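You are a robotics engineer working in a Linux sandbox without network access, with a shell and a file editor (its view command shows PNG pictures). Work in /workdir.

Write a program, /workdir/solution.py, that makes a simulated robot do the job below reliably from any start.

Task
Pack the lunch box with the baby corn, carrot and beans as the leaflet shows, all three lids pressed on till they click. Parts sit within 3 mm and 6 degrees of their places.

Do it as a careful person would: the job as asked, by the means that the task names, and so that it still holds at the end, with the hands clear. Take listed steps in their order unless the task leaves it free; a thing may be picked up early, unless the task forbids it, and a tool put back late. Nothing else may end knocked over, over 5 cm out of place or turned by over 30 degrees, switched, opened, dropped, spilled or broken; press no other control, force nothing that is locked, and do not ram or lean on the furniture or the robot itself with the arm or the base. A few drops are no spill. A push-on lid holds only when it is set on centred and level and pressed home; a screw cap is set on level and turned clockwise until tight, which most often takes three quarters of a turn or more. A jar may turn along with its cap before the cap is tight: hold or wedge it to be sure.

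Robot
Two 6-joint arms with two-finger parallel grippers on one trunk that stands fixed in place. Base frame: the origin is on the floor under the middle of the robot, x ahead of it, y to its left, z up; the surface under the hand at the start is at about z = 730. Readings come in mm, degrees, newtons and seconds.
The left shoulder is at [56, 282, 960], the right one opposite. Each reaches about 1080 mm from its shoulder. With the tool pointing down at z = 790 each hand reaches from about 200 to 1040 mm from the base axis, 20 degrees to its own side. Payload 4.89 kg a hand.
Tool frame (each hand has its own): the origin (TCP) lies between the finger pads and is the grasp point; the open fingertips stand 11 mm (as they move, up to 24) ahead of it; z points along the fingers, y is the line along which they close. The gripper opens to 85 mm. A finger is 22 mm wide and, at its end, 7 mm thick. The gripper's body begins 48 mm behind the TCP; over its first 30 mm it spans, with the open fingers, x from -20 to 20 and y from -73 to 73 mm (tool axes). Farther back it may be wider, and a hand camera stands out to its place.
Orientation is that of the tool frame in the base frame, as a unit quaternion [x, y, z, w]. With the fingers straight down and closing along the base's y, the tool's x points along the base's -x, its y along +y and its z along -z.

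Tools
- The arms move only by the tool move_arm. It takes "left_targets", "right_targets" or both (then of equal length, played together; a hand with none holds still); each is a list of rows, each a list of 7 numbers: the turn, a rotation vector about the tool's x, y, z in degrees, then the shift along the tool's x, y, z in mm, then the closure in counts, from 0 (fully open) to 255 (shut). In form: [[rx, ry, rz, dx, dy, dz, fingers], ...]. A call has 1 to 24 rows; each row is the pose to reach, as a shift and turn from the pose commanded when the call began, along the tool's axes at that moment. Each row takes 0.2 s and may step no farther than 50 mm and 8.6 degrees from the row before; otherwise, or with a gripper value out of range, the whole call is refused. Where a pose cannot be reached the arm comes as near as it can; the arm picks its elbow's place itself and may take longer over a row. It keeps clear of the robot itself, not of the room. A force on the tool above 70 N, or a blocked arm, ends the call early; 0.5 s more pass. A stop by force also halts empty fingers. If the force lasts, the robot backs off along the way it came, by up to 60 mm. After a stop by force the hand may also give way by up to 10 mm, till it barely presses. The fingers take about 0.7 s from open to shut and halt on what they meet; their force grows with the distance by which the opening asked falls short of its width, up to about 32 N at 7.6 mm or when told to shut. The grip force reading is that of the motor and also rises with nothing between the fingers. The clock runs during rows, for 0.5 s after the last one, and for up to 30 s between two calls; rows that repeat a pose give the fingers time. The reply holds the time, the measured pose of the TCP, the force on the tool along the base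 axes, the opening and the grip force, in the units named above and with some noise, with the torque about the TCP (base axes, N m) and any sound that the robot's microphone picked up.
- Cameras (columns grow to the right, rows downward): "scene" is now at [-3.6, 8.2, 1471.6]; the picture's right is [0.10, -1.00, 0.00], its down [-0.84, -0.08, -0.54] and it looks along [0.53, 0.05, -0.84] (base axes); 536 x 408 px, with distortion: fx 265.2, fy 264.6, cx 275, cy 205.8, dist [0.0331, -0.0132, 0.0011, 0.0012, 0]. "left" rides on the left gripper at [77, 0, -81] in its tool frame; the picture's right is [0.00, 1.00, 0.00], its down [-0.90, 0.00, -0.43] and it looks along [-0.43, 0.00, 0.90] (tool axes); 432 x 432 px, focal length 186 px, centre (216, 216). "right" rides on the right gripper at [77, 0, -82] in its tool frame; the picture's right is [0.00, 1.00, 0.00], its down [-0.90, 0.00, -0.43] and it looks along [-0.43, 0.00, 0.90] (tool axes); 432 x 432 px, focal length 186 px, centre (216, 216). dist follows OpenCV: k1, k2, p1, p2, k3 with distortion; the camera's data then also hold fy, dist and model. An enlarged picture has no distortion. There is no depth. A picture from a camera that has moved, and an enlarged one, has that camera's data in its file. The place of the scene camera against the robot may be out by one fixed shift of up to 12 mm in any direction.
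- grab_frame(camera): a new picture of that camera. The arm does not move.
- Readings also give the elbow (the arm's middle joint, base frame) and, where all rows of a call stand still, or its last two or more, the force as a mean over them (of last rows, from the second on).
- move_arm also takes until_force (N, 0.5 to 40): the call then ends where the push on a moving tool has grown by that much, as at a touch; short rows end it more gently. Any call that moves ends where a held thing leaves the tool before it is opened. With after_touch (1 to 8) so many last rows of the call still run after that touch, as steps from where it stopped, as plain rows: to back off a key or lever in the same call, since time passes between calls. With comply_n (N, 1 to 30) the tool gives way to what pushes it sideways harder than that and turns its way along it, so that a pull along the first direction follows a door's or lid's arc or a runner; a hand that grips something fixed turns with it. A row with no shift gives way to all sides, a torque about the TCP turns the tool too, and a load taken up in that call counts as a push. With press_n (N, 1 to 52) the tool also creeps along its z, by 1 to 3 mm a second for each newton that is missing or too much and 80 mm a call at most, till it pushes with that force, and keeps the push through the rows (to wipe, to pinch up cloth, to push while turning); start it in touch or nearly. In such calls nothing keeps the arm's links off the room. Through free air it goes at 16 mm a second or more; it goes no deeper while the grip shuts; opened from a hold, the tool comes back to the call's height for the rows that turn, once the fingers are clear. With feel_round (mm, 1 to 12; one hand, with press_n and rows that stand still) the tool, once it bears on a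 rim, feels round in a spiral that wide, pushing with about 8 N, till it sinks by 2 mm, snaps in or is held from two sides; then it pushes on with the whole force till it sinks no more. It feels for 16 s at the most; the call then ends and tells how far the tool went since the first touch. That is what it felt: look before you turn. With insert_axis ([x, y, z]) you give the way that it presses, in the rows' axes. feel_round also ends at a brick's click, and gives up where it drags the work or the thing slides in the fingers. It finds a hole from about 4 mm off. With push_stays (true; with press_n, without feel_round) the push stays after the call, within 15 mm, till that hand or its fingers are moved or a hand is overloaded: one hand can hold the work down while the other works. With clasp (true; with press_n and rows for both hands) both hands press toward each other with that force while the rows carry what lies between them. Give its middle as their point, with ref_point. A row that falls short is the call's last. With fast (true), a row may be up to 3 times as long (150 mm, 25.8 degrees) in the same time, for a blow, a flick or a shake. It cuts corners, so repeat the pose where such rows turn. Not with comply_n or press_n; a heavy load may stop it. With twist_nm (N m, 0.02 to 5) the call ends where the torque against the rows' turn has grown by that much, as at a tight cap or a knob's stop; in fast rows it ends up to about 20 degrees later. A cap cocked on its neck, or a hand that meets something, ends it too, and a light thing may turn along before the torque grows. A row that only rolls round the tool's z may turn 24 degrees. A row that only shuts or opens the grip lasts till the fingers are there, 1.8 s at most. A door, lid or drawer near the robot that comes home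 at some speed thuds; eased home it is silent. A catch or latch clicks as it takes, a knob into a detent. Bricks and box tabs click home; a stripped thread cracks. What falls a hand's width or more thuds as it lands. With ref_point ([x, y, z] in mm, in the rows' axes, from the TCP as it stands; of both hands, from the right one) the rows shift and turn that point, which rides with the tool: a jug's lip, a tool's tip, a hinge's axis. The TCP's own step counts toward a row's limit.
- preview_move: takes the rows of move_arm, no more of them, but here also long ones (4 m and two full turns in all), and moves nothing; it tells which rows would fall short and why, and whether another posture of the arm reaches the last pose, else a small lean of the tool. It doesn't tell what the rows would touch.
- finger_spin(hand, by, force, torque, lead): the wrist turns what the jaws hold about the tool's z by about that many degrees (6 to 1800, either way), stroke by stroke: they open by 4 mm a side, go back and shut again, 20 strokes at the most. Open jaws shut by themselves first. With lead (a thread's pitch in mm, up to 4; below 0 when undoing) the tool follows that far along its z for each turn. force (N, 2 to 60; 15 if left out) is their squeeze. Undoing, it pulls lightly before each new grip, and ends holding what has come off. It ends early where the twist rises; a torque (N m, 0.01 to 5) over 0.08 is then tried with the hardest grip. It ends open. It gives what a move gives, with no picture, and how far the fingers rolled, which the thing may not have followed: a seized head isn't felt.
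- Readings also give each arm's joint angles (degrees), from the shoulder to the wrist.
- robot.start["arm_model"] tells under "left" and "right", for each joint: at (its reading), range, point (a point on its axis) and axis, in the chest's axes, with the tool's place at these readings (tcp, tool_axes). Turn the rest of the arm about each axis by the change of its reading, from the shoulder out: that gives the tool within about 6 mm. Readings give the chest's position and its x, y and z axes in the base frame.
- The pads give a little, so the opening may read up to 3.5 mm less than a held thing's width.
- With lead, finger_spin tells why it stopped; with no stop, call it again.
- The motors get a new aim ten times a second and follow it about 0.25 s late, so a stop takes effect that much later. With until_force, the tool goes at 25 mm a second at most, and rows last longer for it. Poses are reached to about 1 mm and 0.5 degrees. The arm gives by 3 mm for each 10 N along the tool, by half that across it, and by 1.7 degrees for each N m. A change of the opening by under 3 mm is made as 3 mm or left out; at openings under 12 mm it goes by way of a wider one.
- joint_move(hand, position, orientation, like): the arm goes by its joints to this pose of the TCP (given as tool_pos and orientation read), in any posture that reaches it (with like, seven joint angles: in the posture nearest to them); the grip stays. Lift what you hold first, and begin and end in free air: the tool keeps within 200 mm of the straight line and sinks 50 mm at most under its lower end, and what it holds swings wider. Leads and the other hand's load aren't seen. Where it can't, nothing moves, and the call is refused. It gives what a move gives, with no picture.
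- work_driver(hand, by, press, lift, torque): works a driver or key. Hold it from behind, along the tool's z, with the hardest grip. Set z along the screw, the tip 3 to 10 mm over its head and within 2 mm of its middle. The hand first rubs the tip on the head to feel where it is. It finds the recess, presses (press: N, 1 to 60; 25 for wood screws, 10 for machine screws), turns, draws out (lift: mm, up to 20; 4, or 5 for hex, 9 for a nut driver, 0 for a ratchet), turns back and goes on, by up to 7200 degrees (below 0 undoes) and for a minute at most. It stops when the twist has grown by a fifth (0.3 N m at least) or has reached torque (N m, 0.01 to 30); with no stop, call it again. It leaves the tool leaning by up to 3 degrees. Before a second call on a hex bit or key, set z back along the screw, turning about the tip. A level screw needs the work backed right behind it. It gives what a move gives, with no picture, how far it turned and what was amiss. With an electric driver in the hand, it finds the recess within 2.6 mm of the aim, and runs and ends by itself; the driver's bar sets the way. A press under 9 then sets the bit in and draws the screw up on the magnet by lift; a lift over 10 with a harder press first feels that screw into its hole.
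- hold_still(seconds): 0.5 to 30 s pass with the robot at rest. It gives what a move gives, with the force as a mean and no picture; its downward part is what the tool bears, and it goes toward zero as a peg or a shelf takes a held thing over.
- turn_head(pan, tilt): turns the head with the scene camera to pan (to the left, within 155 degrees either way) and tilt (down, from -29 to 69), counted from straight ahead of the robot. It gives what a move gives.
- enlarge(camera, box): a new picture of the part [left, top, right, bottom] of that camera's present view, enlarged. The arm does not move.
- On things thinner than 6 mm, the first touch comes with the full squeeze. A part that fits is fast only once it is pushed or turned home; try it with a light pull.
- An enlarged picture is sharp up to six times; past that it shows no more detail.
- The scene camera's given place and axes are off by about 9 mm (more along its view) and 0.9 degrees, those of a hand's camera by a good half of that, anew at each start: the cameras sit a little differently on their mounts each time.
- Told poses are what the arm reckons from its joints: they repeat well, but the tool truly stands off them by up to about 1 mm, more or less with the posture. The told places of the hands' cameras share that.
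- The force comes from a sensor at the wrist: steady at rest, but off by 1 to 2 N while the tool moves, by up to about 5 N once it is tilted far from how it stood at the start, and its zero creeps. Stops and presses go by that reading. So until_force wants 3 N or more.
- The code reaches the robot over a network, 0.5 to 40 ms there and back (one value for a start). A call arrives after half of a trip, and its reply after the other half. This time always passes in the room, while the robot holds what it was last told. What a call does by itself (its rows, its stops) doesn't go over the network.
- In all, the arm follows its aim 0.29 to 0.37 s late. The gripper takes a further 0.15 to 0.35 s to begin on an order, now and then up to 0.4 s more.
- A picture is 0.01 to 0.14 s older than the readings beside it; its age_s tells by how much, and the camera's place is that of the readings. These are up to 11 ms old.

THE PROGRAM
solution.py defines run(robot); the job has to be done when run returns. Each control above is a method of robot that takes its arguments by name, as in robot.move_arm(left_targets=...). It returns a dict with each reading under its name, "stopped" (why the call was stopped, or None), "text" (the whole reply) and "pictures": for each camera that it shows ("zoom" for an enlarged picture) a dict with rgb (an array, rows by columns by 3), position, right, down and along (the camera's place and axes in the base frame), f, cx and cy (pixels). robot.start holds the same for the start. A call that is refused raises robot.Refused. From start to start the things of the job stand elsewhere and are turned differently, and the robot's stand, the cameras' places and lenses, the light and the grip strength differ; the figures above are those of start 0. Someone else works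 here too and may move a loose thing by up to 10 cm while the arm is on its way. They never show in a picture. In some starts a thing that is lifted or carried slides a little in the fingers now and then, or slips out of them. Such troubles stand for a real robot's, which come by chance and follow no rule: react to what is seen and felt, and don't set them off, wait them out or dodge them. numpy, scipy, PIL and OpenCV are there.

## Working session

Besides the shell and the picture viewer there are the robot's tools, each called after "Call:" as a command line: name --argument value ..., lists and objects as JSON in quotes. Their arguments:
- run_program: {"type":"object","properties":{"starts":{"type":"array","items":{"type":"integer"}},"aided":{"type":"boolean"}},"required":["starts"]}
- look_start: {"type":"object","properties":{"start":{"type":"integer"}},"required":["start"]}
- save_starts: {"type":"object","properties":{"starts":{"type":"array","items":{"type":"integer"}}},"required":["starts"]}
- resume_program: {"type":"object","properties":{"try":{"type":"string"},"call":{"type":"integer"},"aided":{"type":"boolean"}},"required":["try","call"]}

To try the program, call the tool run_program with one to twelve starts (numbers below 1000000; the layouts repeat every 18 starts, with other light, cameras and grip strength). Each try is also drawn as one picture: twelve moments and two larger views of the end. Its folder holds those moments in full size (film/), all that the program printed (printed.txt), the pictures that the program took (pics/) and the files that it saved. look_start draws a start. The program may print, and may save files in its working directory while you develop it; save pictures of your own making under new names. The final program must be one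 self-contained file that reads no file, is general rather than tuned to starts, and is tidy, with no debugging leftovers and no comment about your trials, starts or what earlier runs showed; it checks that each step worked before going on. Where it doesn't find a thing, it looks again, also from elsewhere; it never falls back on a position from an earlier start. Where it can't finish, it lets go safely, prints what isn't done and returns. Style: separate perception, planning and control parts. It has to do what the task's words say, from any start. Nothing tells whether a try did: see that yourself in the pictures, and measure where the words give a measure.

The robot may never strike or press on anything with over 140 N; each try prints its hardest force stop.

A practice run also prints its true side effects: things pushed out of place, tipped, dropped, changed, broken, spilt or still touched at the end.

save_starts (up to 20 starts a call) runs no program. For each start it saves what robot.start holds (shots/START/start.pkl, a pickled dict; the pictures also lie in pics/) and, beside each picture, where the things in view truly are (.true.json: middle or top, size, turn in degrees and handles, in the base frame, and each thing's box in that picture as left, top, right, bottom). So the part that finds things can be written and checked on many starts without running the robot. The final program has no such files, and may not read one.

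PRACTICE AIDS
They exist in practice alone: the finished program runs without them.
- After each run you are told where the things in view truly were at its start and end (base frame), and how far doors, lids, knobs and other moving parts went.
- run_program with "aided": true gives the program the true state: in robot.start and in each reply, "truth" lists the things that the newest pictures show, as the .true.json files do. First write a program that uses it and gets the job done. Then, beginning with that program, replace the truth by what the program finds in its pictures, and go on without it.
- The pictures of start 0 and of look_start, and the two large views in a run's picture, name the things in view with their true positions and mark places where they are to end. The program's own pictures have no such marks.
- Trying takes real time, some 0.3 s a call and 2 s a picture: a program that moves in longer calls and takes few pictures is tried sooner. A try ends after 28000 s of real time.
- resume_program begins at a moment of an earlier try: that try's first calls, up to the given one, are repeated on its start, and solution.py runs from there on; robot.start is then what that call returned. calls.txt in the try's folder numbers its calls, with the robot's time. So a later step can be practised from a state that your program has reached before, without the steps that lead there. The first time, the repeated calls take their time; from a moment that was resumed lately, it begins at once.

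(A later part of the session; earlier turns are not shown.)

Call:
run_program --starts '[160,161,162,163,164,165,166,167,168,169,170,171]'

```text
start 160: the program ran to its end; ended at 1042 s after 730 calls; force stops 0; side effects: none; picture: runs/053_start160/film.png
truly, at the start (base frame, mm): divider middle [647.0, 55.0, 757.0], turned 0.0 degrees; divider middle [647.0, -95.0, 757.0], turned 0.0 degrees; baby corn cob middle [735.0, 356.0, 745.0], turned 18.0 degrees; carrot baton middle [495.0, 379.0, 748.0], turned 31.0 degrees; trimmed bean middle [648.0, 397.0, 743.0], turned 72.0 degrees; baby corn cob middle [663.0, 195.0, 749.0], turned 123.0 degrees; carrot baton middle [410.0, 8.0, 748.0], turned -141.0 degrees; trimmed bean middle [644.0, 278.0, 747.0], turned -5.0 degrees; baby corn cob middle [566.0, 146.0, 749.0], turned -103.0 degrees; carrot baton middle [409.0, 104.0, 748.0], turned -14.0 degrees; trimmed bean middle [539.0, 303.0, 747.0], turned 119.0 degrees; sauce pot middle [401.0, -91.0, 753.0], turned 76.0 degrees; short chopstick middle [415.0, -295.0, 754.0], turned -90.0 degrees; short chopstick middle [455.0, -295.0, 754.0], turned -90.0 degrees; sauce pot lid middle [503.0, -270.0, 748.0], turned -90.0 degrees; lunch box lid middle [674.0, -383.0, 752.0], turned 72.0 degrees
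truly, at the end (base frame, mm): divider middle [522.0, 19.0, 761.0], turned 90.0 degrees; divider middle [523.0, -31.0, 761.0], turned -90.0 degrees; baby corn cob middle [523.0, 35.0, 753.0], turned 2.0 degrees; carrot baton middle [523.0, -7.0, 752.0], turned 0.0 degrees; trimmed bean middle [523.0, -53.0, 751.0], turned 0.0 degrees; baby corn cob middle [522.0, 66.0, 753.0], turned -1.0 degrees; carrot baton middle [523.0, -20.0, 752.0], turned -180.0 degrees; trimmed bean middle [524.0, -66.0, 751.0], turned 0.0 degrees; baby corn cob middle [523.0, 50.0, 753.0], turned 1.0 degrees; carrot baton middle [523.0, 8.0, 752.0], turned 0.0 degrees; trimmed bean middle [524.0, -41.0, 751.0], turned -179.0 degrees; sauce pot middle [524.0, -99.0, 757.0], turned 66.0 degrees; sauce pot lid middle [524.0, -99.0, 770.0], turned -160.0 degrees; lunch box lid middle [523.0, -21.0, 792.0], turned 90.0 degrees; chopstick cover middle [523.0, -21.0, 798.0], turned -90.0 degrees
Trying again: the baby corn has to be taken afresh
The lunch box is packed and all three lids clicked.

start 161: the program ran to its end; ended at 1056 s after 786 calls; force stops 0; side effects: none; picture: runs/053_start161/film.png
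truly, at the start (base frame, mm): divider middle [747.0, 5.0, 757.0], turned 0.0 degrees; divider middle [747.0, -145.0, 757.0], turned 0.0 degrees; baby corn cob middle [744.0, 224.0, 749.0], turned -172.0 degrees; carrot baton middle [777.0, 88.0, 748.0], turned 96.0 degrees; trimmed bean middle [532.0, 214.0, 747.0], turned -174.0 degrees; baby corn cob middle [883.0, 164.0, 737.0], turned -89.0 degrees; carrot baton middle [468.0, 80.0, 736.0], turned 93.0 degrees; trimmed bean middle [563.0, 346.0, 743.0], turned 59.0 degrees; baby corn cob middle [785.0, -31.0, 749.0], turned 86.0 degrees; carrot baton middle [616.0, 145.0, 748.0], turned 161.0 degrees; trimmed bean middle [512.0, 86.0, 747.0], turned 108.0 degrees; sauce pot middle [469.0, -121.0, 748.0], turned -151.0 degrees; short chopstick middle [515.0, -345.0, 754.0], turned -90.0 degrees; short chopstick middle [555.0, -345.0, 754.0], turned -90.0 degrees; sauce pot lid middle [603.0, -320.0, 748.0], turned -90.0 degrees; lunch box lid middle [780.0, -443.0, 751.0], turned -95.0 degrees
truly, at the end (base frame, mm): divider middle [624.0, -29.0, 761.0], turned -90.0 degrees; divider middle [623.0, -79.0, 761.0], turned -90.0 degrees; baby corn cob middle [624.0, -14.0, 753.0], turned -1.0 degrees; carrot baton middle [625.0, -69.0, 752.0], turned 180.0 degrees; trimmed bean middle [623.0, -90.0, 751.0], turned -180.0 degrees; baby corn cob middle [624.0, 18.0, 753.0], turned -1.0 degrees; carrot baton middle [624.0, -54.0, 752.0], turned 0.0 degrees; trimmed bean middle [625.0, -115.0, 751.0], turned 0.0 degrees; baby corn cob middle [624.0, 2.0, 753.0], turned 0.0 degrees; carrot baton middle [624.0, -40.0, 752.0], turned -180.0 degrees; trimmed bean middle [624.0, -102.0, 751.0], turned -180.0 degrees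; sauce pot middle [623.0, -146.0, 757.0], turned -65.0 degrees; short chopstick middle [628.0, -69.0, 795.0], turned -90.0 degrees; short chopstick middle [619.0, -69.0, 795.0], turned -90.0 degrees; sauce pot lid middle [623.0, -146.0, 770.0], turned -145.0 degrees; lunch box lid middle [623.0, -69.0, 792.0], turned 90.0 degrees
Trying again: the baby corn has to be taken afresh
The lunch box is packed and all three lids clicked.

start 162: the program ran to its end; ended at 1073 s after 811 calls; force stops 0; side effects: none; picture: runs/053_start162/film.png
truly, at the start (base frame, mm): divider middle [597.0, 55.0, 757.0], turned 0.0 degrees; divider middle [597.0, -95.0, 757.0], turned 0.0 degrees; baby corn cob middle [404.0, 251.0, 749.0], turned -67.0 degrees; carrot baton middle [475.0, 290.0, 748.0], turned 63.0 degrees; trimmed bean middle [585.0, 401.0, 735.0], turned 0.0 degrees; baby corn cob middle [542.0, 195.0, 749.0], turned 171.0 degrees; carrot baton middle [361.0, 390.0, 745.0], turned 76.0 degrees; trimmed bean middle [360.0, 41.0, 747.0], turned -57.0 degrees; baby corn cob middle [672.0, 286.0, 749.0], turned 27.0 degrees; carrot baton middle [367.0, -61.0, 748.0], turned -82.0 degrees; trimmed bean middle [455.0, 382.0, 747.0], turned -128.0 degrees; sauce pot middle [319.0, -265.0, 748.0], turned -138.0 degrees; short chopstick middle [365.0, -295.0, 754.0], turned -90.0 degrees; short chopstick middle [405.0, -295.0, 754.0], turned -90.0 degrees; sauce pot lid middle [449.0, -344.0, 748.0], turned 179.0 degrees; lunch box lid middle [646.0, -342.0, 752.0], turned 7.0 degrees
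truly, at the end (base frame, mm): divider middle [473.0, 20.0, 761.0], turned 90.0 degrees; divider middle [474.0, -30.0, 761.0], turned -90.0 degrees; baby corn cob middle [474.0, 36.0, 753.0], turned 1.0 degrees; carrot baton middle [473.0, -5.0, 752.0], turned 0.0 degrees; trimmed bean middle [474.0, -65.0, 751.0], turned 0.0 degrees; baby corn cob middle [472.0, 68.0, 753.0], turned 2.0 degrees; carrot baton middle [473.0, -18.0, 752.0], turned 0.0 degrees; trimmed bean middle [474.0, -40.0, 751.0], turned 0.0 degrees; baby corn cob middle [474.0, 51.0, 753.0], turned 0.0 degrees; carrot baton middle [474.0, 9.0, 752.0], turned 0.0 degrees; trimmed bean middle [474.0, -53.0, 751.0], turned -179.0 degrees; sauce pot middle [474.0, -97.0, 757.0], turned -158.0 degrees; sauce pot lid middle [474.0, -97.0, 770.0], turned 119.0 degrees; lunch box lid middle [473.0, -19.0, 792.0], turned 90.0 degrees; chopstick cover middle [473.0, -19.0, 798.0], turned -90.0 degrees
Trying again: stopped in row 12 (left hand): the held thing left the tool; the commanded pose is now the measured one
Trying again: the baby corn has to be taken afresh
Trying again: the sauce pot has to be taken afresh
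The lunch box is packed and all three lids clicked.

start 163: the program ran to its end; ended at 880 s after 647 calls; force stops 0; side effects: none; picture: runs/053_start163/film.png
truly, at the start (base frame, mm): divider middle [647.0, 5.0, 757.0], turned 0.0 degrees; divider middle [647.0, -145.0, 757.0], turned 0.0 degrees; baby corn cob middle [727.0, 203.0, 748.0], turned -138.0 degrees; carrot baton middle [733.0, 304.0, 745.0], turned 133.0 degrees; trimmed bean middle [435.0, 232.0, 747.0], turned 112.0 degrees; baby corn cob middle [723.0, -33.0, 749.0], turned 54.0 degrees; carrot baton middle [410.0, 42.0, 748.0], turned -40.0 degrees; trimmed bean middle [366.0, 197.0, 735.0], turned -104.0 degrees; baby corn cob middle [627.0, 147.0, 749.0], turned 69.0 degrees; carrot baton middle [400.0, -96.0, 748.0], turned 44.0 degrees; trimmed bean middle [583.0, 347.0, 743.0], turned -105.0 degrees; sauce pot middle [707.0, -190.0, 753.0], turned 43.0 degrees; short chopstick middle [415.0, -345.0, 754.0], turned -90.0 degrees; short chopstick middle [455.0, -345.0, 754.0], turned -90.0 degrees; sauce pot lid middle [503.0, -320.0, 748.0], turned -90.0 degrees; lunch box lid middle [663.0, -345.0, 752.0], turned -90.0 degrees
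truly, at the end (base frame, mm): divider middle [523.0, -30.0, 761.0], turned 90.0 degrees; divider middle [523.0, -80.0, 761.0], turned -90.0 degrees; baby corn cob middle [522.0, 1.0, 753.0], turned 0.0 degrees; carrot baton middle [523.0, -40.0, 752.0], turned 180.0 degrees; trimmed bean middle [523.0, -89.0, 751.0], turned -180.0 degrees; baby corn cob middle [523.0, 19.0, 753.0], turned -2.0 degrees; carrot baton middle [523.0, -69.0, 752.0], turned 0.0 degrees; trimmed bean middle [523.0, -102.0, 751.0], turned 0.0 degrees; baby corn cob middle [523.0, -14.0, 753.0], turned 2.0 degrees; carrot baton middle [523.0, -54.0, 752.0], turned 0.0 degrees; trimmed bean middle [522.0, -115.0, 751.0], turned 180.0 degrees; sauce pot middle [524.0, -146.0, 757.0], turned 13.0 degrees; short chopstick middle [528.0, -69.0, 795.0], turned -90.0 degrees; short chopstick middle [518.0, -69.0, 795.0], turned -90.0 degrees; sauce pot lid middle [524.0, -146.0, 770.0], turned -149.0 degrees; lunch box lid middle [523.0, -69.0, 792.0], turned -90.0 degrees
The lunch box is packed and all three lids clicked.

start 164: the program ran to its end; ended at 930 s after 667 calls; force stops 0; side effects: none; picture: runs/053_start164/film.png
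truly, at the start (base frame, mm): divider middle [597.0, -45.0, 757.0], turned 0.0 degrees; divider middle [597.0, -195.0, 757.0], turned 0.0 degrees; baby corn cob middle [642.0, 231.0, 749.0], turned 57.0 degrees; carrot baton middle [632.0, 125.0, 748.0], turned -70.0 degrees; trimmed bean middle [440.0, 259.0, 747.0], turned 2.0 degrees; baby corn cob middle [551.0, 137.0, 749.0], turned -149.0 degrees; carrot baton middle [534.0, 285.0, 747.0], turned -111.0 degrees; trimmed bean middle [377.0, 207.0, 747.0], turned 12.0 degrees; baby corn cob middle [697.0, 8.0, 737.0], turned 79.0 degrees; carrot baton middle [343.0, -81.0, 748.0], turned -67.0 degrees; trimmed bean middle [434.0, 148.0, 747.0], turned -35.0 degrees; sauce pot middle [339.0, -217.0, 753.0], turned 109.0 degrees; short chopstick middle [365.0, -395.0, 754.0], turned -90.0 degrees; short chopstick middle [405.0, -395.0, 754.0], turned -90.0 degrees; sauce pot lid middle [453.0, -370.0, 748.0], turned -90.0 degrees; lunch box lid middle [613.0, -395.0, 752.0], turned -90.0 degrees
truly, at the end (base frame, mm): divider middle [473.0, -80.0, 761.0], turned 90.0 degrees; divider middle [473.0, -129.0, 761.0], turned -90.0 degrees; baby corn cob middle [472.0, -49.0, 753.0], turned -1.0 degrees; carrot baton middle [473.0, -91.0, 752.0], turned 0.0 degrees; trimmed bean middle [473.0, -153.0, 751.0], turned 0.0 degrees; baby corn cob middle [473.0, -32.0, 753.0], turned -1.0 degrees; carrot baton middle [473.0, -119.0, 752.0], turned -179.0 degrees; trimmed bean middle [473.0, -164.0, 751.0], turned 0.0 degrees; baby corn cob middle [473.0, -65.0, 753.0], turned 1.0 degrees; carrot baton middle [473.0, -105.0, 752.0], turned 0.0 degrees; trimmed bean middle [473.0, -140.0, 751.0], turned 0.0 degrees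; sauce pot middle [474.0, -197.0, 757.0], turned 100.0 degrees; sauce pot lid middle [474.0, -197.0, 770.0], turned -150.0 degrees; lunch box lid middle [473.0, -120.0, 792.0], turned -90.0 degrees; chopstick cover middle [473.0, -120.0, 798.0], turned -90.0 degrees; lunch box middle [473.0, -120.0, 764.0], turned -90.0 degrees
Trying again: the carrot touched down too early
The lunch box is packed and all three lids clicked.

start 165: the program ran to its end; ended at 922 s after 698 calls; force stops 0; side effects: none; picture: runs/053_start165/film.png
truly, at the start (base frame, mm): divider middle [747.0, 105.0, 757.0], turned 0.0 degrees; divider middle [747.0, -45.0, 757.0], turned 0.0 degrees; baby corn cob middle [735.0, 405.0, 749.0], turned -122.0 degrees; carrot baton middle [541.0, 232.0, 748.0], turned -103.0 degrees; trimmed bean middle [512.0, 310.0, 747.0], turned 32.0 degrees; baby corn cob middle [843.0, 415.0, 743.0], turned 39.0 degrees; carrot baton middle [776.0, 311.0, 748.0], turned -144.0 degrees; trimmed bean middle [522.0, 415.0, 747.0], turned 156.0 degrees; baby corn cob middle [646.0, 176.0, 749.0], turned -144.0 degrees; carrot baton middle [487.0, 92.0, 748.0], turned 89.0 degrees; trimmed bean middle [608.0, 445.0, 744.0], turned 102.0 degrees; sauce pot middle [490.0, 4.0, 753.0], turned 0.0 degrees; short chopstick middle [515.0, -245.0, 754.0], turned -90.0 degrees; short chopstick middle [555.0, -245.0, 754.0], turned -90.0 degrees; sauce pot lid middle [603.0, -220.0, 748.0], turned -90.0 degrees; lunch box lid middle [792.0, -319.0, 752.0], turned 68.0 degrees
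truly, at the end (base frame, mm): divider middle [624.0, 72.0, 761.0], turned 90.0 degrees; divider middle [624.0, 21.0, 761.0], turned 90.0 degrees; baby corn cob middle [624.0, 119.0, 753.0], turned -3.0 degrees; carrot baton middle [624.0, 32.0, 752.0], turned -180.0 degrees; trimmed bean middle [624.0, 11.0, 751.0], turned 0.0 degrees; baby corn cob middle [624.0, 104.0, 753.0], turned 0.0 degrees; carrot baton middle [624.0, 60.0, 752.0], turned 180.0 degrees; trimmed bean middle [625.0, -14.0, 751.0], turned -180.0 degrees; baby corn cob middle [624.0, 86.0, 753.0], turned -1.0 degrees; carrot baton middle [624.0, 46.0, 752.0], turned 180.0 degrees; trimmed bean middle [624.0, -1.0, 751.0], turned 0.0 degrees; sauce pot middle [624.0, -47.0, 757.0], turned 11.0 degrees; short chopstick middle [628.0, 32.0, 795.0], turned -90.0 degrees; short chopstick middle [619.0, 31.0, 795.0], turned -90.0 degrees; sauce pot lid middle [624.0, -47.0, 770.0], turned -149.0 degrees; lunch box lid middle [624.0, 31.0, 792.0], turned 90.0 degrees
Trying again: the baby corn has to be taken afresh
The lunch box is packed and all three lids clicked.

start 166: the program ran to its end; ended at 1011 s after 744 calls; force stops 0; side effects: none; picture: runs/053_start166/film.png
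truly, at the start (base frame, mm): divider middle [547.0, 55.0, 757.0], turned 0.0 degrees; divider middle [547.0, -95.0, 757.0], turned 0.0 degrees; baby corn cob middle [537.0, 362.0, 749.0], turned 106.0 degrees; carrot baton middle [604.0, 278.0, 748.0], turned -98.0 degrees; trimmed bean middle [430.0, 394.0, 744.0], turned 96.0 degrees; baby corn cob middle [352.0, 213.0, 749.0], turned 59.0 degrees; carrot baton middle [553.0, 199.0, 748.0], turned -118.0 degrees; trimmed bean middle [630.0, 381.0, 735.0], turned -88.0 degrees; baby corn cob middle [289.0, -46.0, 749.0], turned 82.0 degrees; carrot baton middle [636.0, 135.0, 744.0], turned -116.0 degrees; trimmed bean middle [331.0, 349.0, 747.0], turned -29.0 degrees; sauce pot middle [329.0, -138.0, 753.0], turned -84.0 degrees; short chopstick middle [315.0, -295.0, 754.0], turned -90.0 degrees; short chopstick middle [355.0, -295.0, 754.0], turned -90.0 degrees; sauce pot lid middle [403.0, -270.0, 748.0], turned -90.0 degrees; lunch box lid middle [588.0, -378.0, 752.0], turned -113.0 degrees
truly, at the end (base frame, mm): divider middle [424.0, -29.0, 761.0], turned 90.0 degrees; divider middle [424.0, 20.0, 761.0], turned -90.0 degrees; baby corn cob middle [424.0, 68.0, 753.0], turned -1.0 degrees; carrot baton middle [424.0, 10.0, 752.0], turned 180.0 degrees; trimmed bean middle [424.0, -64.0, 751.0], turned 0.0 degrees; baby corn cob middle [424.0, 51.0, 753.0], turned 0.0 degrees; carrot baton middle [425.0, -19.0, 752.0], turned -180.0 degrees; trimmed bean middle [424.0, -52.0, 751.0], turned -180.0 degrees; baby corn cob middle [422.0, 35.0, 753.0], turned 0.0 degrees; carrot baton middle [423.0, -4.0, 752.0], turned 179.0 degrees; trimmed bean middle [425.0, -40.0, 751.0], turned 0.0 degrees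; sauce pot middle [424.0, -97.0, 757.0], turned -134.0 degrees; sauce pot lid middle [424.0, -97.0, 770.0], turned -145.0 degrees; lunch box lid middle [424.0, -19.0, 792.0], turned -90.0 degrees; chopstick cover middle [424.0, -19.0, 798.0], turned -90.0 degrees
Trying again: the carrot has slid in the fingers
Trying again: stopped in row 4 (right hand): the held thing left the tool; the commanded pose is now the measured one
The lunch box is packed and all three lids clicked.

start 167: the program ran to its end; ended at 974 s after 680 calls; force stops 0; side effects: none; picture: runs/053_start167/film.png
truly, at the start (base frame, mm): divider middle [747.0, 55.0, 757.0], turned 0.0 degrees; divider middle [747.0, -95.0, 757.0], turned 0.0 degrees; baby corn cob middle [809.0, 243.0, 749.0], turned 85.0 degrees; carrot baton middle [756.0, 395.0, 745.0], turned -112.0 degrees; trimmed bean middle [748.0, 237.0, 747.0], turned -121.0 degrees; baby corn cob middle [512.0, 390.0, 737.0], turned 4.0 degrees; carrot baton middle [652.0, 369.0, 748.0], turned -46.0 degrees; trimmed bean middle [602.0, 141.0, 747.0], turned -169.0 degrees; baby corn cob middle [523.0, 282.0, 749.0], turned 81.0 degrees; carrot baton middle [476.0, 73.0, 745.0], turned -72.0 degrees; trimmed bean middle [794.0, -17.0, 747.0], turned -45.0 degrees; sauce pot middle [513.0, -115.0, 753.0], turned -47.0 degrees; short chopstick middle [515.0, -295.0, 754.0], turned -90.0 degrees; short chopstick middle [555.0, -295.0, 754.0], turned -90.0 degrees; sauce pot lid middle [603.0, -270.0, 748.0], turned -90.0 degrees; lunch box lid middle [765.0, -341.0, 752.0], turned -83.0 degrees
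truly, at the end (base frame, mm): divider middle [624.0, -31.0, 761.0], turned 90.0 degrees; divider middle [623.0, 19.0, 761.0], turned -90.0 degrees; baby corn cob middle [624.0, 66.0, 753.0], turned -2.0 degrees; carrot baton middle [623.0, -21.0, 752.0], turned 180.0 degrees; trimmed bean middle [624.0, -67.0, 751.0], turned 180.0 degrees; baby corn cob middle [624.0, 33.0, 753.0], turned 3.0 degrees; carrot baton middle [624.0, 8.0, 752.0], turned 0.0 degrees; trimmed bean middle [624.0, -54.0, 751.0], turned -180.0 degrees; baby corn cob middle [623.0, 49.0, 753.0], turned 0.0 degrees; carrot baton middle [621.0, -7.0, 752.0], turned 0.0 degrees; trimmed bean middle [624.0, -41.0, 751.0], turned 0.0 degrees; sauce pot middle [624.0, -99.0, 757.0], turned -57.0 degrees; sauce pot lid middle [624.0, -99.0, 770.0], turned -150.0 degrees; lunch box lid middle [624.0, -21.0, 792.0], turned -90.0 degrees; chopstick cover middle [624.0, -21.0, 798.0], turned -90.0 degrees
Trying again: the baby corn has to be taken afresh
Trying again: the fingers met something on the way to the chopstick cover
The lunch box is packed and all three lids clicked.

start 168: the program ran to its end; ended at 1098 s after 780 calls; force stops 0; side effects: none; picture: runs/053_start168/film.png
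truly, at the start (base frame, mm): divider middle [597.0, 5.0, 757.0], turned 0.0 degrees; divider middle [597.0, -145.0, 757.0], turned 0.0 degrees; baby corn cob middle [700.0, 161.0, 737.0], turned -124.0 degrees; carrot baton middle [411.0, 107.0, 748.0], turned 86.0 degrees; trimmed bean middle [346.0, 159.0, 747.0], turned -44.0 degrees; baby corn cob middle [656.0, -100.0, 749.0], turned 73.0 degrees; carrot baton middle [497.0, 332.0, 748.0], turned 103.0 degrees; trimmed bean middle [601.0, 325.0, 747.0], turned -17.0 degrees; baby corn cob middle [647.0, 24.0, 749.0], turned 123.0 degrees; carrot baton middle [480.0, 111.0, 748.0], turned 83.0 degrees; trimmed bean middle [320.0, 28.0, 735.0], turned 86.0 degrees; sauce pot middle [372.0, -165.0, 753.0], turned 88.0 degrees; short chopstick middle [365.0, -345.0, 754.0], turned -90.0 degrees; short chopstick middle [405.0, -345.0, 754.0], turned -90.0 degrees; sauce pot lid middle [453.0, -320.0, 748.0], turned -90.0 degrees; lunch box lid middle [600.0, -397.0, 752.0], turned 85.0 degrees
truly, at the end (base frame, mm): divider middle [474.0, -30.0, 761.0], turned 90.0 degrees; divider middle [474.0, -80.0, 761.0], turned -90.0 degrees; baby corn cob middle [474.0, -15.0, 753.0], turned 0.0 degrees; carrot baton middle [474.0, -56.0, 752.0], turned -180.0 degrees; trimmed bean middle [475.0, -115.0, 751.0], turned 0.0 degrees; baby corn cob middle [474.0, 0.0, 753.0], turned 0.0 degrees; carrot baton middle [474.0, -42.0, 752.0], turned 0.0 degrees; trimmed bean middle [474.0, -90.0, 751.0], turned 0.0 degrees; baby corn cob middle [474.0, 17.0, 753.0], turned -1.0 degrees; carrot baton middle [475.0, -70.0, 752.0], turned 0.0 degrees; trimmed bean middle [474.0, -103.0, 751.0], turned -180.0 degrees; sauce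 pot middle [475.0, -147.0, 757.0], turned 57.0 degrees; short chopstick middle [479.0, -70.0, 795.0], turned -90.0 degrees; short chopstick middle [470.0, -70.0, 795.0], turned -90.0 degrees; sauce pot lid middle [475.0, -147.0, 770.0], turned -160.0 degrees; lunch box lid middle [474.0, -70.0, 792.0], turned 90.0 degrees
Trying again: the baby corn has to be taken afresh
Trying again: the fingers missed the bean
Trying again: the bean has to be taken afresh
Trying again: stopped in row 1 (right hand): the held thing left the tool; the commanded pose is now the measured one
The lunch box is packed and all three lids clicked.

start 169: the program ran to its end; ended at 887 s after 660 calls; force stops 0; side effects: none; picture: runs/053_start169/film.png
truly, at the start (base frame, mm): divider middle [547.0, 55.0, 757.0], turned 0.0 degrees; divider middle [547.0, -95.0, 757.0], turned 0.0 degrees; baby corn cob middle [309.0, 147.0, 749.0], turned -160.0 degrees; carrot baton middle [444.0, 358.0, 748.0], turned 99.0 degrees; trimmed bean middle [548.0, 196.0, 747.0], turned -170.0 degrees; baby corn cob middle [604.0, 18.0, 749.0], turned -134.0 degrees; carrot baton middle [633.0, 378.0, 736.0], turned 131.0 degrees; trimmed bean middle [509.0, 356.0, 747.0], turned -35.0 degrees; baby corn cob middle [586.0, 146.0, 749.0], turned -3.0 degrees; carrot baton middle [288.0, -8.0, 748.0], turned -83.0 degrees; trimmed bean middle [304.0, 410.0, 735.0], turned -151.0 degrees; sauce pot middle [285.0, -134.0, 753.0], turned 53.0 degrees; short chopstick middle [315.0, -295.0, 754.0], turned -90.0 degrees; short chopstick middle [355.0, -295.0, 754.0], turned -90.0 degrees; sauce pot lid middle [403.0, -270.0, 748.0], turned -90.0 degrees; lunch box lid middle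 [563.0, -295.0, 752.0], turned -90.0 degrees
truly, at the end (base frame, mm): divider middle [424.0, 20.0, 761.0], turned 90.0 degrees; divider middle [424.0, -29.0, 761.0], turned -90.0 degrees; baby corn cob middle [424.0, 68.0, 753.0], turned -1.0 degrees; carrot baton middle [425.0, -19.0, 752.0], turned 0.0 degrees; trimmed bean middle [424.0, -65.0, 751.0], turned -180.0 degrees; baby corn cob middle [424.0, 36.0, 753.0], turned 1.0 degrees; carrot baton middle [424.0, -5.0, 752.0], turned -180.0 degrees; trimmed bean middle [424.0, -40.0, 751.0], turned 0.0 degrees; baby corn cob middle [424.0, 51.0, 753.0], turned 0.0 degrees; carrot baton middle [424.0, 10.0, 752.0], turned 0.0 degrees; trimmed bean middle [424.0, -52.0, 751.0], turned 180.0 degrees; sauce pot middle [425.0, -97.0, 757.0], turned 52.0 degrees; sauce pot lid middle [425.0, -97.0, 770.0], turned -140.0 degrees; lunch box lid middle [424.0, -20.0, 792.0], turned -90.0 degrees; chopstick cover middle [424.0, -20.0, 798.0], turned -90.0 degrees
The lunch box is packed and all three lids clicked.

start 170: the program ran to its end; ended at 1165 s after 796 calls; force stops 0; side effects: none; picture: runs/053_start170/film.png
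truly, at the start (base frame, mm): divider middle [697.0, 55.0, 757.0], turned 0.0 degrees; divider middle [697.0, -95.0, 757.0], turned 0.0 degrees; baby corn cob middle [724.0, 414.0, 737.0], turned 160.0 degrees; carrot baton middle [446.0, 363.0, 748.0], turned 16.0 degrees; trimmed bean middle [624.0, 337.0, 747.0], turned -79.0 degrees; baby corn cob middle [677.0, 235.0, 749.0], turned 152.0 degrees; carrot baton middle [780.0, 283.0, 746.0], turned 169.0 degrees; trimmed bean middle [536.0, 206.0, 747.0], turned 13.0 degrees; baby corn cob middle [477.0, 280.0, 749.0], turned 16.0 degrees; carrot baton middle [668.0, 25.0, 748.0], turned -85.0 degrees; trimmed bean middle [449.0, 77.0, 747.0], turned -37.0 degrees; sauce pot middle [436.0, -46.0, 753.0], turned -180.0 degrees; short chopstick middle [465.0, -295.0, 754.0], turned -90.0 degrees; short chopstick middle [505.0, -295.0, 754.0], turned -90.0 degrees; sauce pot lid middle [553.0, -270.0, 748.0], turned -90.0 degrees; lunch box lid middle [713.0, -295.0, 752.0], turned -90.0 degrees
truly, at the end (base frame, mm): divider middle [572.0, 19.0, 761.0], turned 90.0 degrees; divider middle [573.0, -31.0, 761.0], turned -90.0 degrees; baby corn cob middle [573.0, 49.0, 753.0], turned 0.0 degrees; carrot baton middle [573.0, -6.0, 752.0], turned 0.0 degrees; trimmed bean middle [574.0, -66.0, 751.0], turned -180.0 degrees; baby corn cob middle [573.0, 66.0, 753.0], turned -2.0 degrees; carrot baton middle [573.0, -21.0, 752.0], turned 180.0 degrees; trimmed bean middle [573.0, -43.0, 751.0], turned 0.0 degrees; baby corn cob middle [573.0, 32.0, 753.0], turned 3.0 degrees; carrot baton middle [573.0, 8.0, 752.0], turned 0.0 degrees; trimmed bean middle [573.0, -54.0, 751.0], turned 0.0 degrees; sauce pot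 middle [574.0, -99.0, 757.0], turned -170.0 degrees; short chopstick middle [568.0, -21.0, 795.0], turned -90.0 degrees; short chopstick middle [578.0, -21.0, 795.0], turned -90.0 degrees; sauce pot lid middle [574.0, -99.0, 770.0], turned -120.0 degrees; lunch box lid middle [573.0, -21.0, 792.0], turned -90.0 degrees
The lunch box is packed and all three lids clicked.

start 171: the program ran to its end; ended at 921 s after 711 calls; force stops 0; side effects: none; picture: runs/053_start171/film.png
truly, at the start (base frame, mm): divider middle [597.0, 155.0, 757.0], turned 0.0 degrees; divider middle [597.0, 5.0, 757.0], turned 0.0 degrees; baby corn cob middle [681.0, 401.0, 746.0], turned -22.0 degrees; carrot baton middle [632.0, 311.0, 748.0], turned -136.0 degrees; trimmed bean middle [314.0, 352.0, 735.0], turned -70.0 degrees; baby corn cob middle [451.0, 263.0, 749.0], turned 159.0 degrees; carrot baton middle [680.0, 142.0, 746.0], turned 10.0 degrees; trimmed bean middle [409.0, 522.0, 735.0], turned -3.0 degrees; baby corn cob middle [627.0, 22.0, 749.0], turned -98.0 degrees; carrot baton middle [458.0, 363.0, 748.0], turned -11.0 degrees; trimmed bean middle [390.0, -34.0, 747.0], turned -87.0 degrees; sauce pot middle [453.0, -85.0, 753.0], turned -90.0 degrees; short chopstick middle [365.0, -195.0, 754.0], turned -90.0 degrees; short chopstick middle [405.0, -195.0, 754.0], turned -90.0 degrees; sauce pot lid middle [453.0, -170.0, 748.0], turned -90.0 degrees; lunch box lid middle [613.0, -195.0, 752.0], turned -90.0 degrees
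truly, at the end (base frame, mm): divider middle [473.0, 120.0, 761.0], turned 90.0 degrees; divider middle [473.0, 70.0, 761.0], turned 90.0 degrees; baby corn cob middle [472.0, 151.0, 753.0], turned 0.0 degrees; carrot baton middle [474.0, 81.0, 752.0], turned -180.0 degrees; trimmed bean middle [473.0, 60.0, 751.0], turned -180.0 degrees; baby corn cob middle [473.0, 168.0, 753.0], turned -1.0 degrees; carrot baton middle [474.0, 95.0, 752.0], turned 0.0 degrees; trimmed bean middle [473.0, 48.0, 751.0], turned 0.0 degrees; baby corn cob middle [473.0, 136.0, 753.0], turned 1.0 degrees; carrot baton middle [474.0, 110.0, 752.0], turned 0.0 degrees; trimmed bean middle [473.0, 35.0, 751.0], turned 0.0 degrees; lunch box lid middle [473.0, 81.0, 792.0], turned -90.0 degrees; chopstick cover middle [473.0, 81.0, 798.0], turned -90.0 degrees; green tray middle [473.0, -685.0, 745.0], turned -90.0 degrees
Trying again: the baby corn has to be taken afresh
Trying again: the baby corn has to be taken afresh
Trying again: the bean has to be taken afresh
The lunch box is packed and all three lids clicked.
```

```bash
cd /workdir && md5sum solution.py tmp/final_053.py && wc -l solution.py && ls runs | tail -15 && for s in 162 166 168; do echo "== $s"; grep -n -i "left the tool\|thud" runs/053_start$s/calls.txt | cut -c1-300; cat runs/053_start$s/printed.txt | cut -c1-200; done; ls runs/053_start168
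```

```text
98e7c53a8cfcd2947210e610dbe4ac94  solution.py
98e7c53a8cfcd2947210e610dbe4ac94  tmp/final_053.py
1894 solution.py
052_start157
052_start158
052_start159
053_start160
053_start161
053_start162
053_start163
053_start164
053_start165
053_start166
053_start167
053_start168
053_start169
053_start170
053_start171
== 162
Trying again: stopped in row 12 (left hand): the held thing left the tool; the commanded pose is now the measured one
Trying again: the baby corn has to be taken afresh
Trying again: the sauce pot has to be taken afresh
The lunch box is packed and all three lids clicked.
== 166
Trying again: the carrot has slid in the fingers
Trying again: stopped in row 4 (right hand): the held thing left the tool; the commanded pose is now the measured one
The lunch box is packed and all three lids clicked.
== 168
Trying again: the baby corn has to be taken afresh
Trying again: the fingers missed the bean
Trying again: the bean has to be taken afresh
Trying again: stopped in row 1 (right hand): the held thing left the tool; the commanded pose is now the measured one
The lunch box is packed and all three lids clicked.
calls.txt
film
film.png
pics
printed.txt
solution.py
```

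```bash
cd /workdir && for s in 160 161 163 164 165 167 169 170 171; do echo "== $s"; grep -n -i "left the tool\|thud" runs/053_start$s/calls.txt | cut -c1-300; cat runs/053_start$s/printed.txt | cut -c1-200; done; ls runs/053_start171 runs/053_start171/film
```

```text
== 160
Trying again: the baby corn has to be taken afresh
The lunch box is packed and all three lids clicked.
== 161
Trying again: the baby corn has to be taken afresh
The lunch box is packed and all three lids clicked.
== 163
The lunch box is packed and all three lids clicked.
== 164
Trying again: the carrot touched down too early
The lunch box is packed and all three lids clicked.
== 165
Trying again: the baby corn has to be taken afresh
The lunch box is packed and all three lids clicked.
== 167
Trying again: the baby corn has to be taken afresh
Trying again: the fingers met something on the way to the chopstick cover
The lunch box is packed and all three lids clicked.
== 169
The lunch box is packed and all three lids clicked.
== 170
The lunch box is packed and all three lids clicked.
== 171
Trying again: the baby corn has to be taken afresh
Trying again: the baby corn has to be taken afresh
Trying again: the bean has to be taken afresh
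The lunch box is packed and all three lids clicked.
runs/053_start171:
calls.txt
film
film.png
pics
printed.txt
solution.py

runs/053_start171/film:
00_0s.png
01_30s.png
02_71s.png
03_104s.png
04_155s.png
05_225s.png
06_311s.png
07_433s.png
08_605s.png
09_707s.png
10_830s.png
11_921s.png
```

View /workdir/runs/053_start171/film.png

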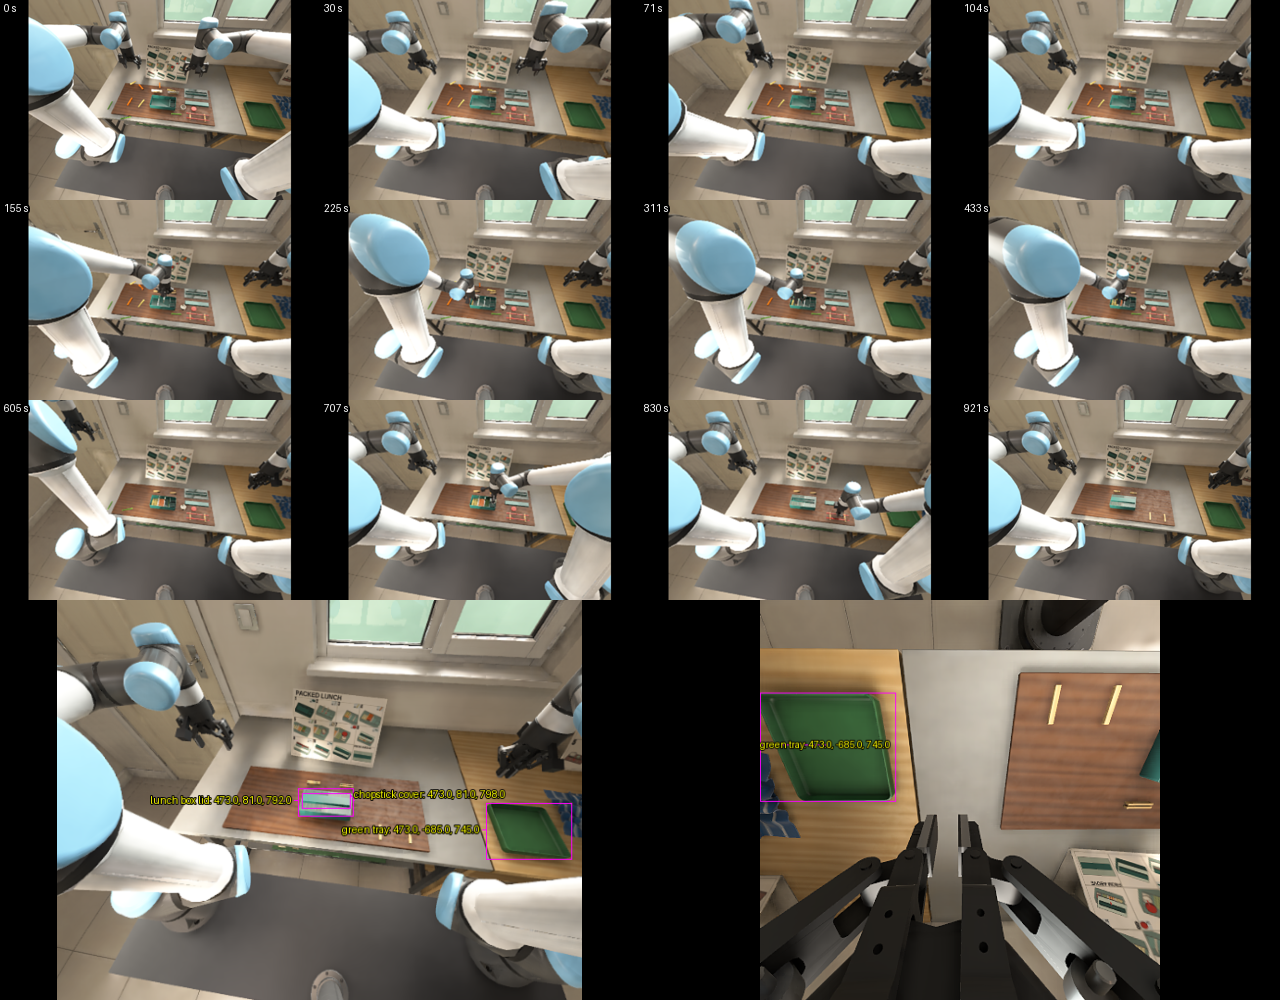

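```bash
cd /workdir && tail -60 runs/053_start168/calls.txt | cut -c1-220; grep -n -i "stop" runs/053_start168/calls.txt | cut -c1-220 | tail -40
```

```text
721 1009.2 s enlarge
722 1009.9 s preview_move
723 1016.1 s move_arm
724 1017.6 s move_arm
725 1019.7 s move_arm
726 1021.2 s move_arm
727 1024.2 s move_arm
728 1024.3 s enlarge
729 1024.3 s enlarge
730 1026.3 s move_arm
731 1027.6 s move_arm
732 1028.8 s move_arm
733 1030.1 s move_arm
734 1031.8 s move_arm
735 1033.2 s move_arm
736 1034.3 s move_arm
737 1037.2 s move_arm
738 1037.2 s enlarge
739 1037.3 s enlarge
740 1038.4 s preview_move
741 1038.4 s preview_move
742 1043.9 s move_arm
743 1043.9 s grab_frame
744 1044.1 s enlarge
745 1044.2 s preview_move
746 1045.9 s move_arm
747 1045.9 s enlarge
748 1046.6 s preview_move
749 1052.7 s move_arm
750 1054.1 s move_arm
751 1056.2 s move_arm
752 1057.7 s move_arm
753 1060.7 s move_arm
754 1060.8 s enlarge
755 1060.9 s enlarge
756 1062.6 s move_arm
757 1063.9 s move_arm
758 1065.2 s move_arm
759 1066.4 s move_arm
760 1067.7 s move_arm
761 1069.0 s move_arm
762 1070.3 s move_arm
763 1071.5 s move_arm
764 1072.8 s move_arm
765 1074.1 s move_arm
766 1077.7 s move_arm
767 1079.6 s move_arm
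768 1080.9 s move_arm
769 1082.7 s move_arm
770 1082.8 s enlarge
771 1084.5 s move_arm
772 1087.2 s move_arm
773 1088.0 s move_arm
774 1088.9 s move_arm
775 1089.8 s move_arm
776 1090.6 s move_arm
777 1092.3 s move_arm
778 1093.6 s move_arm
779 1094.6 s move_arm
780 1098.1 s move_arm
```

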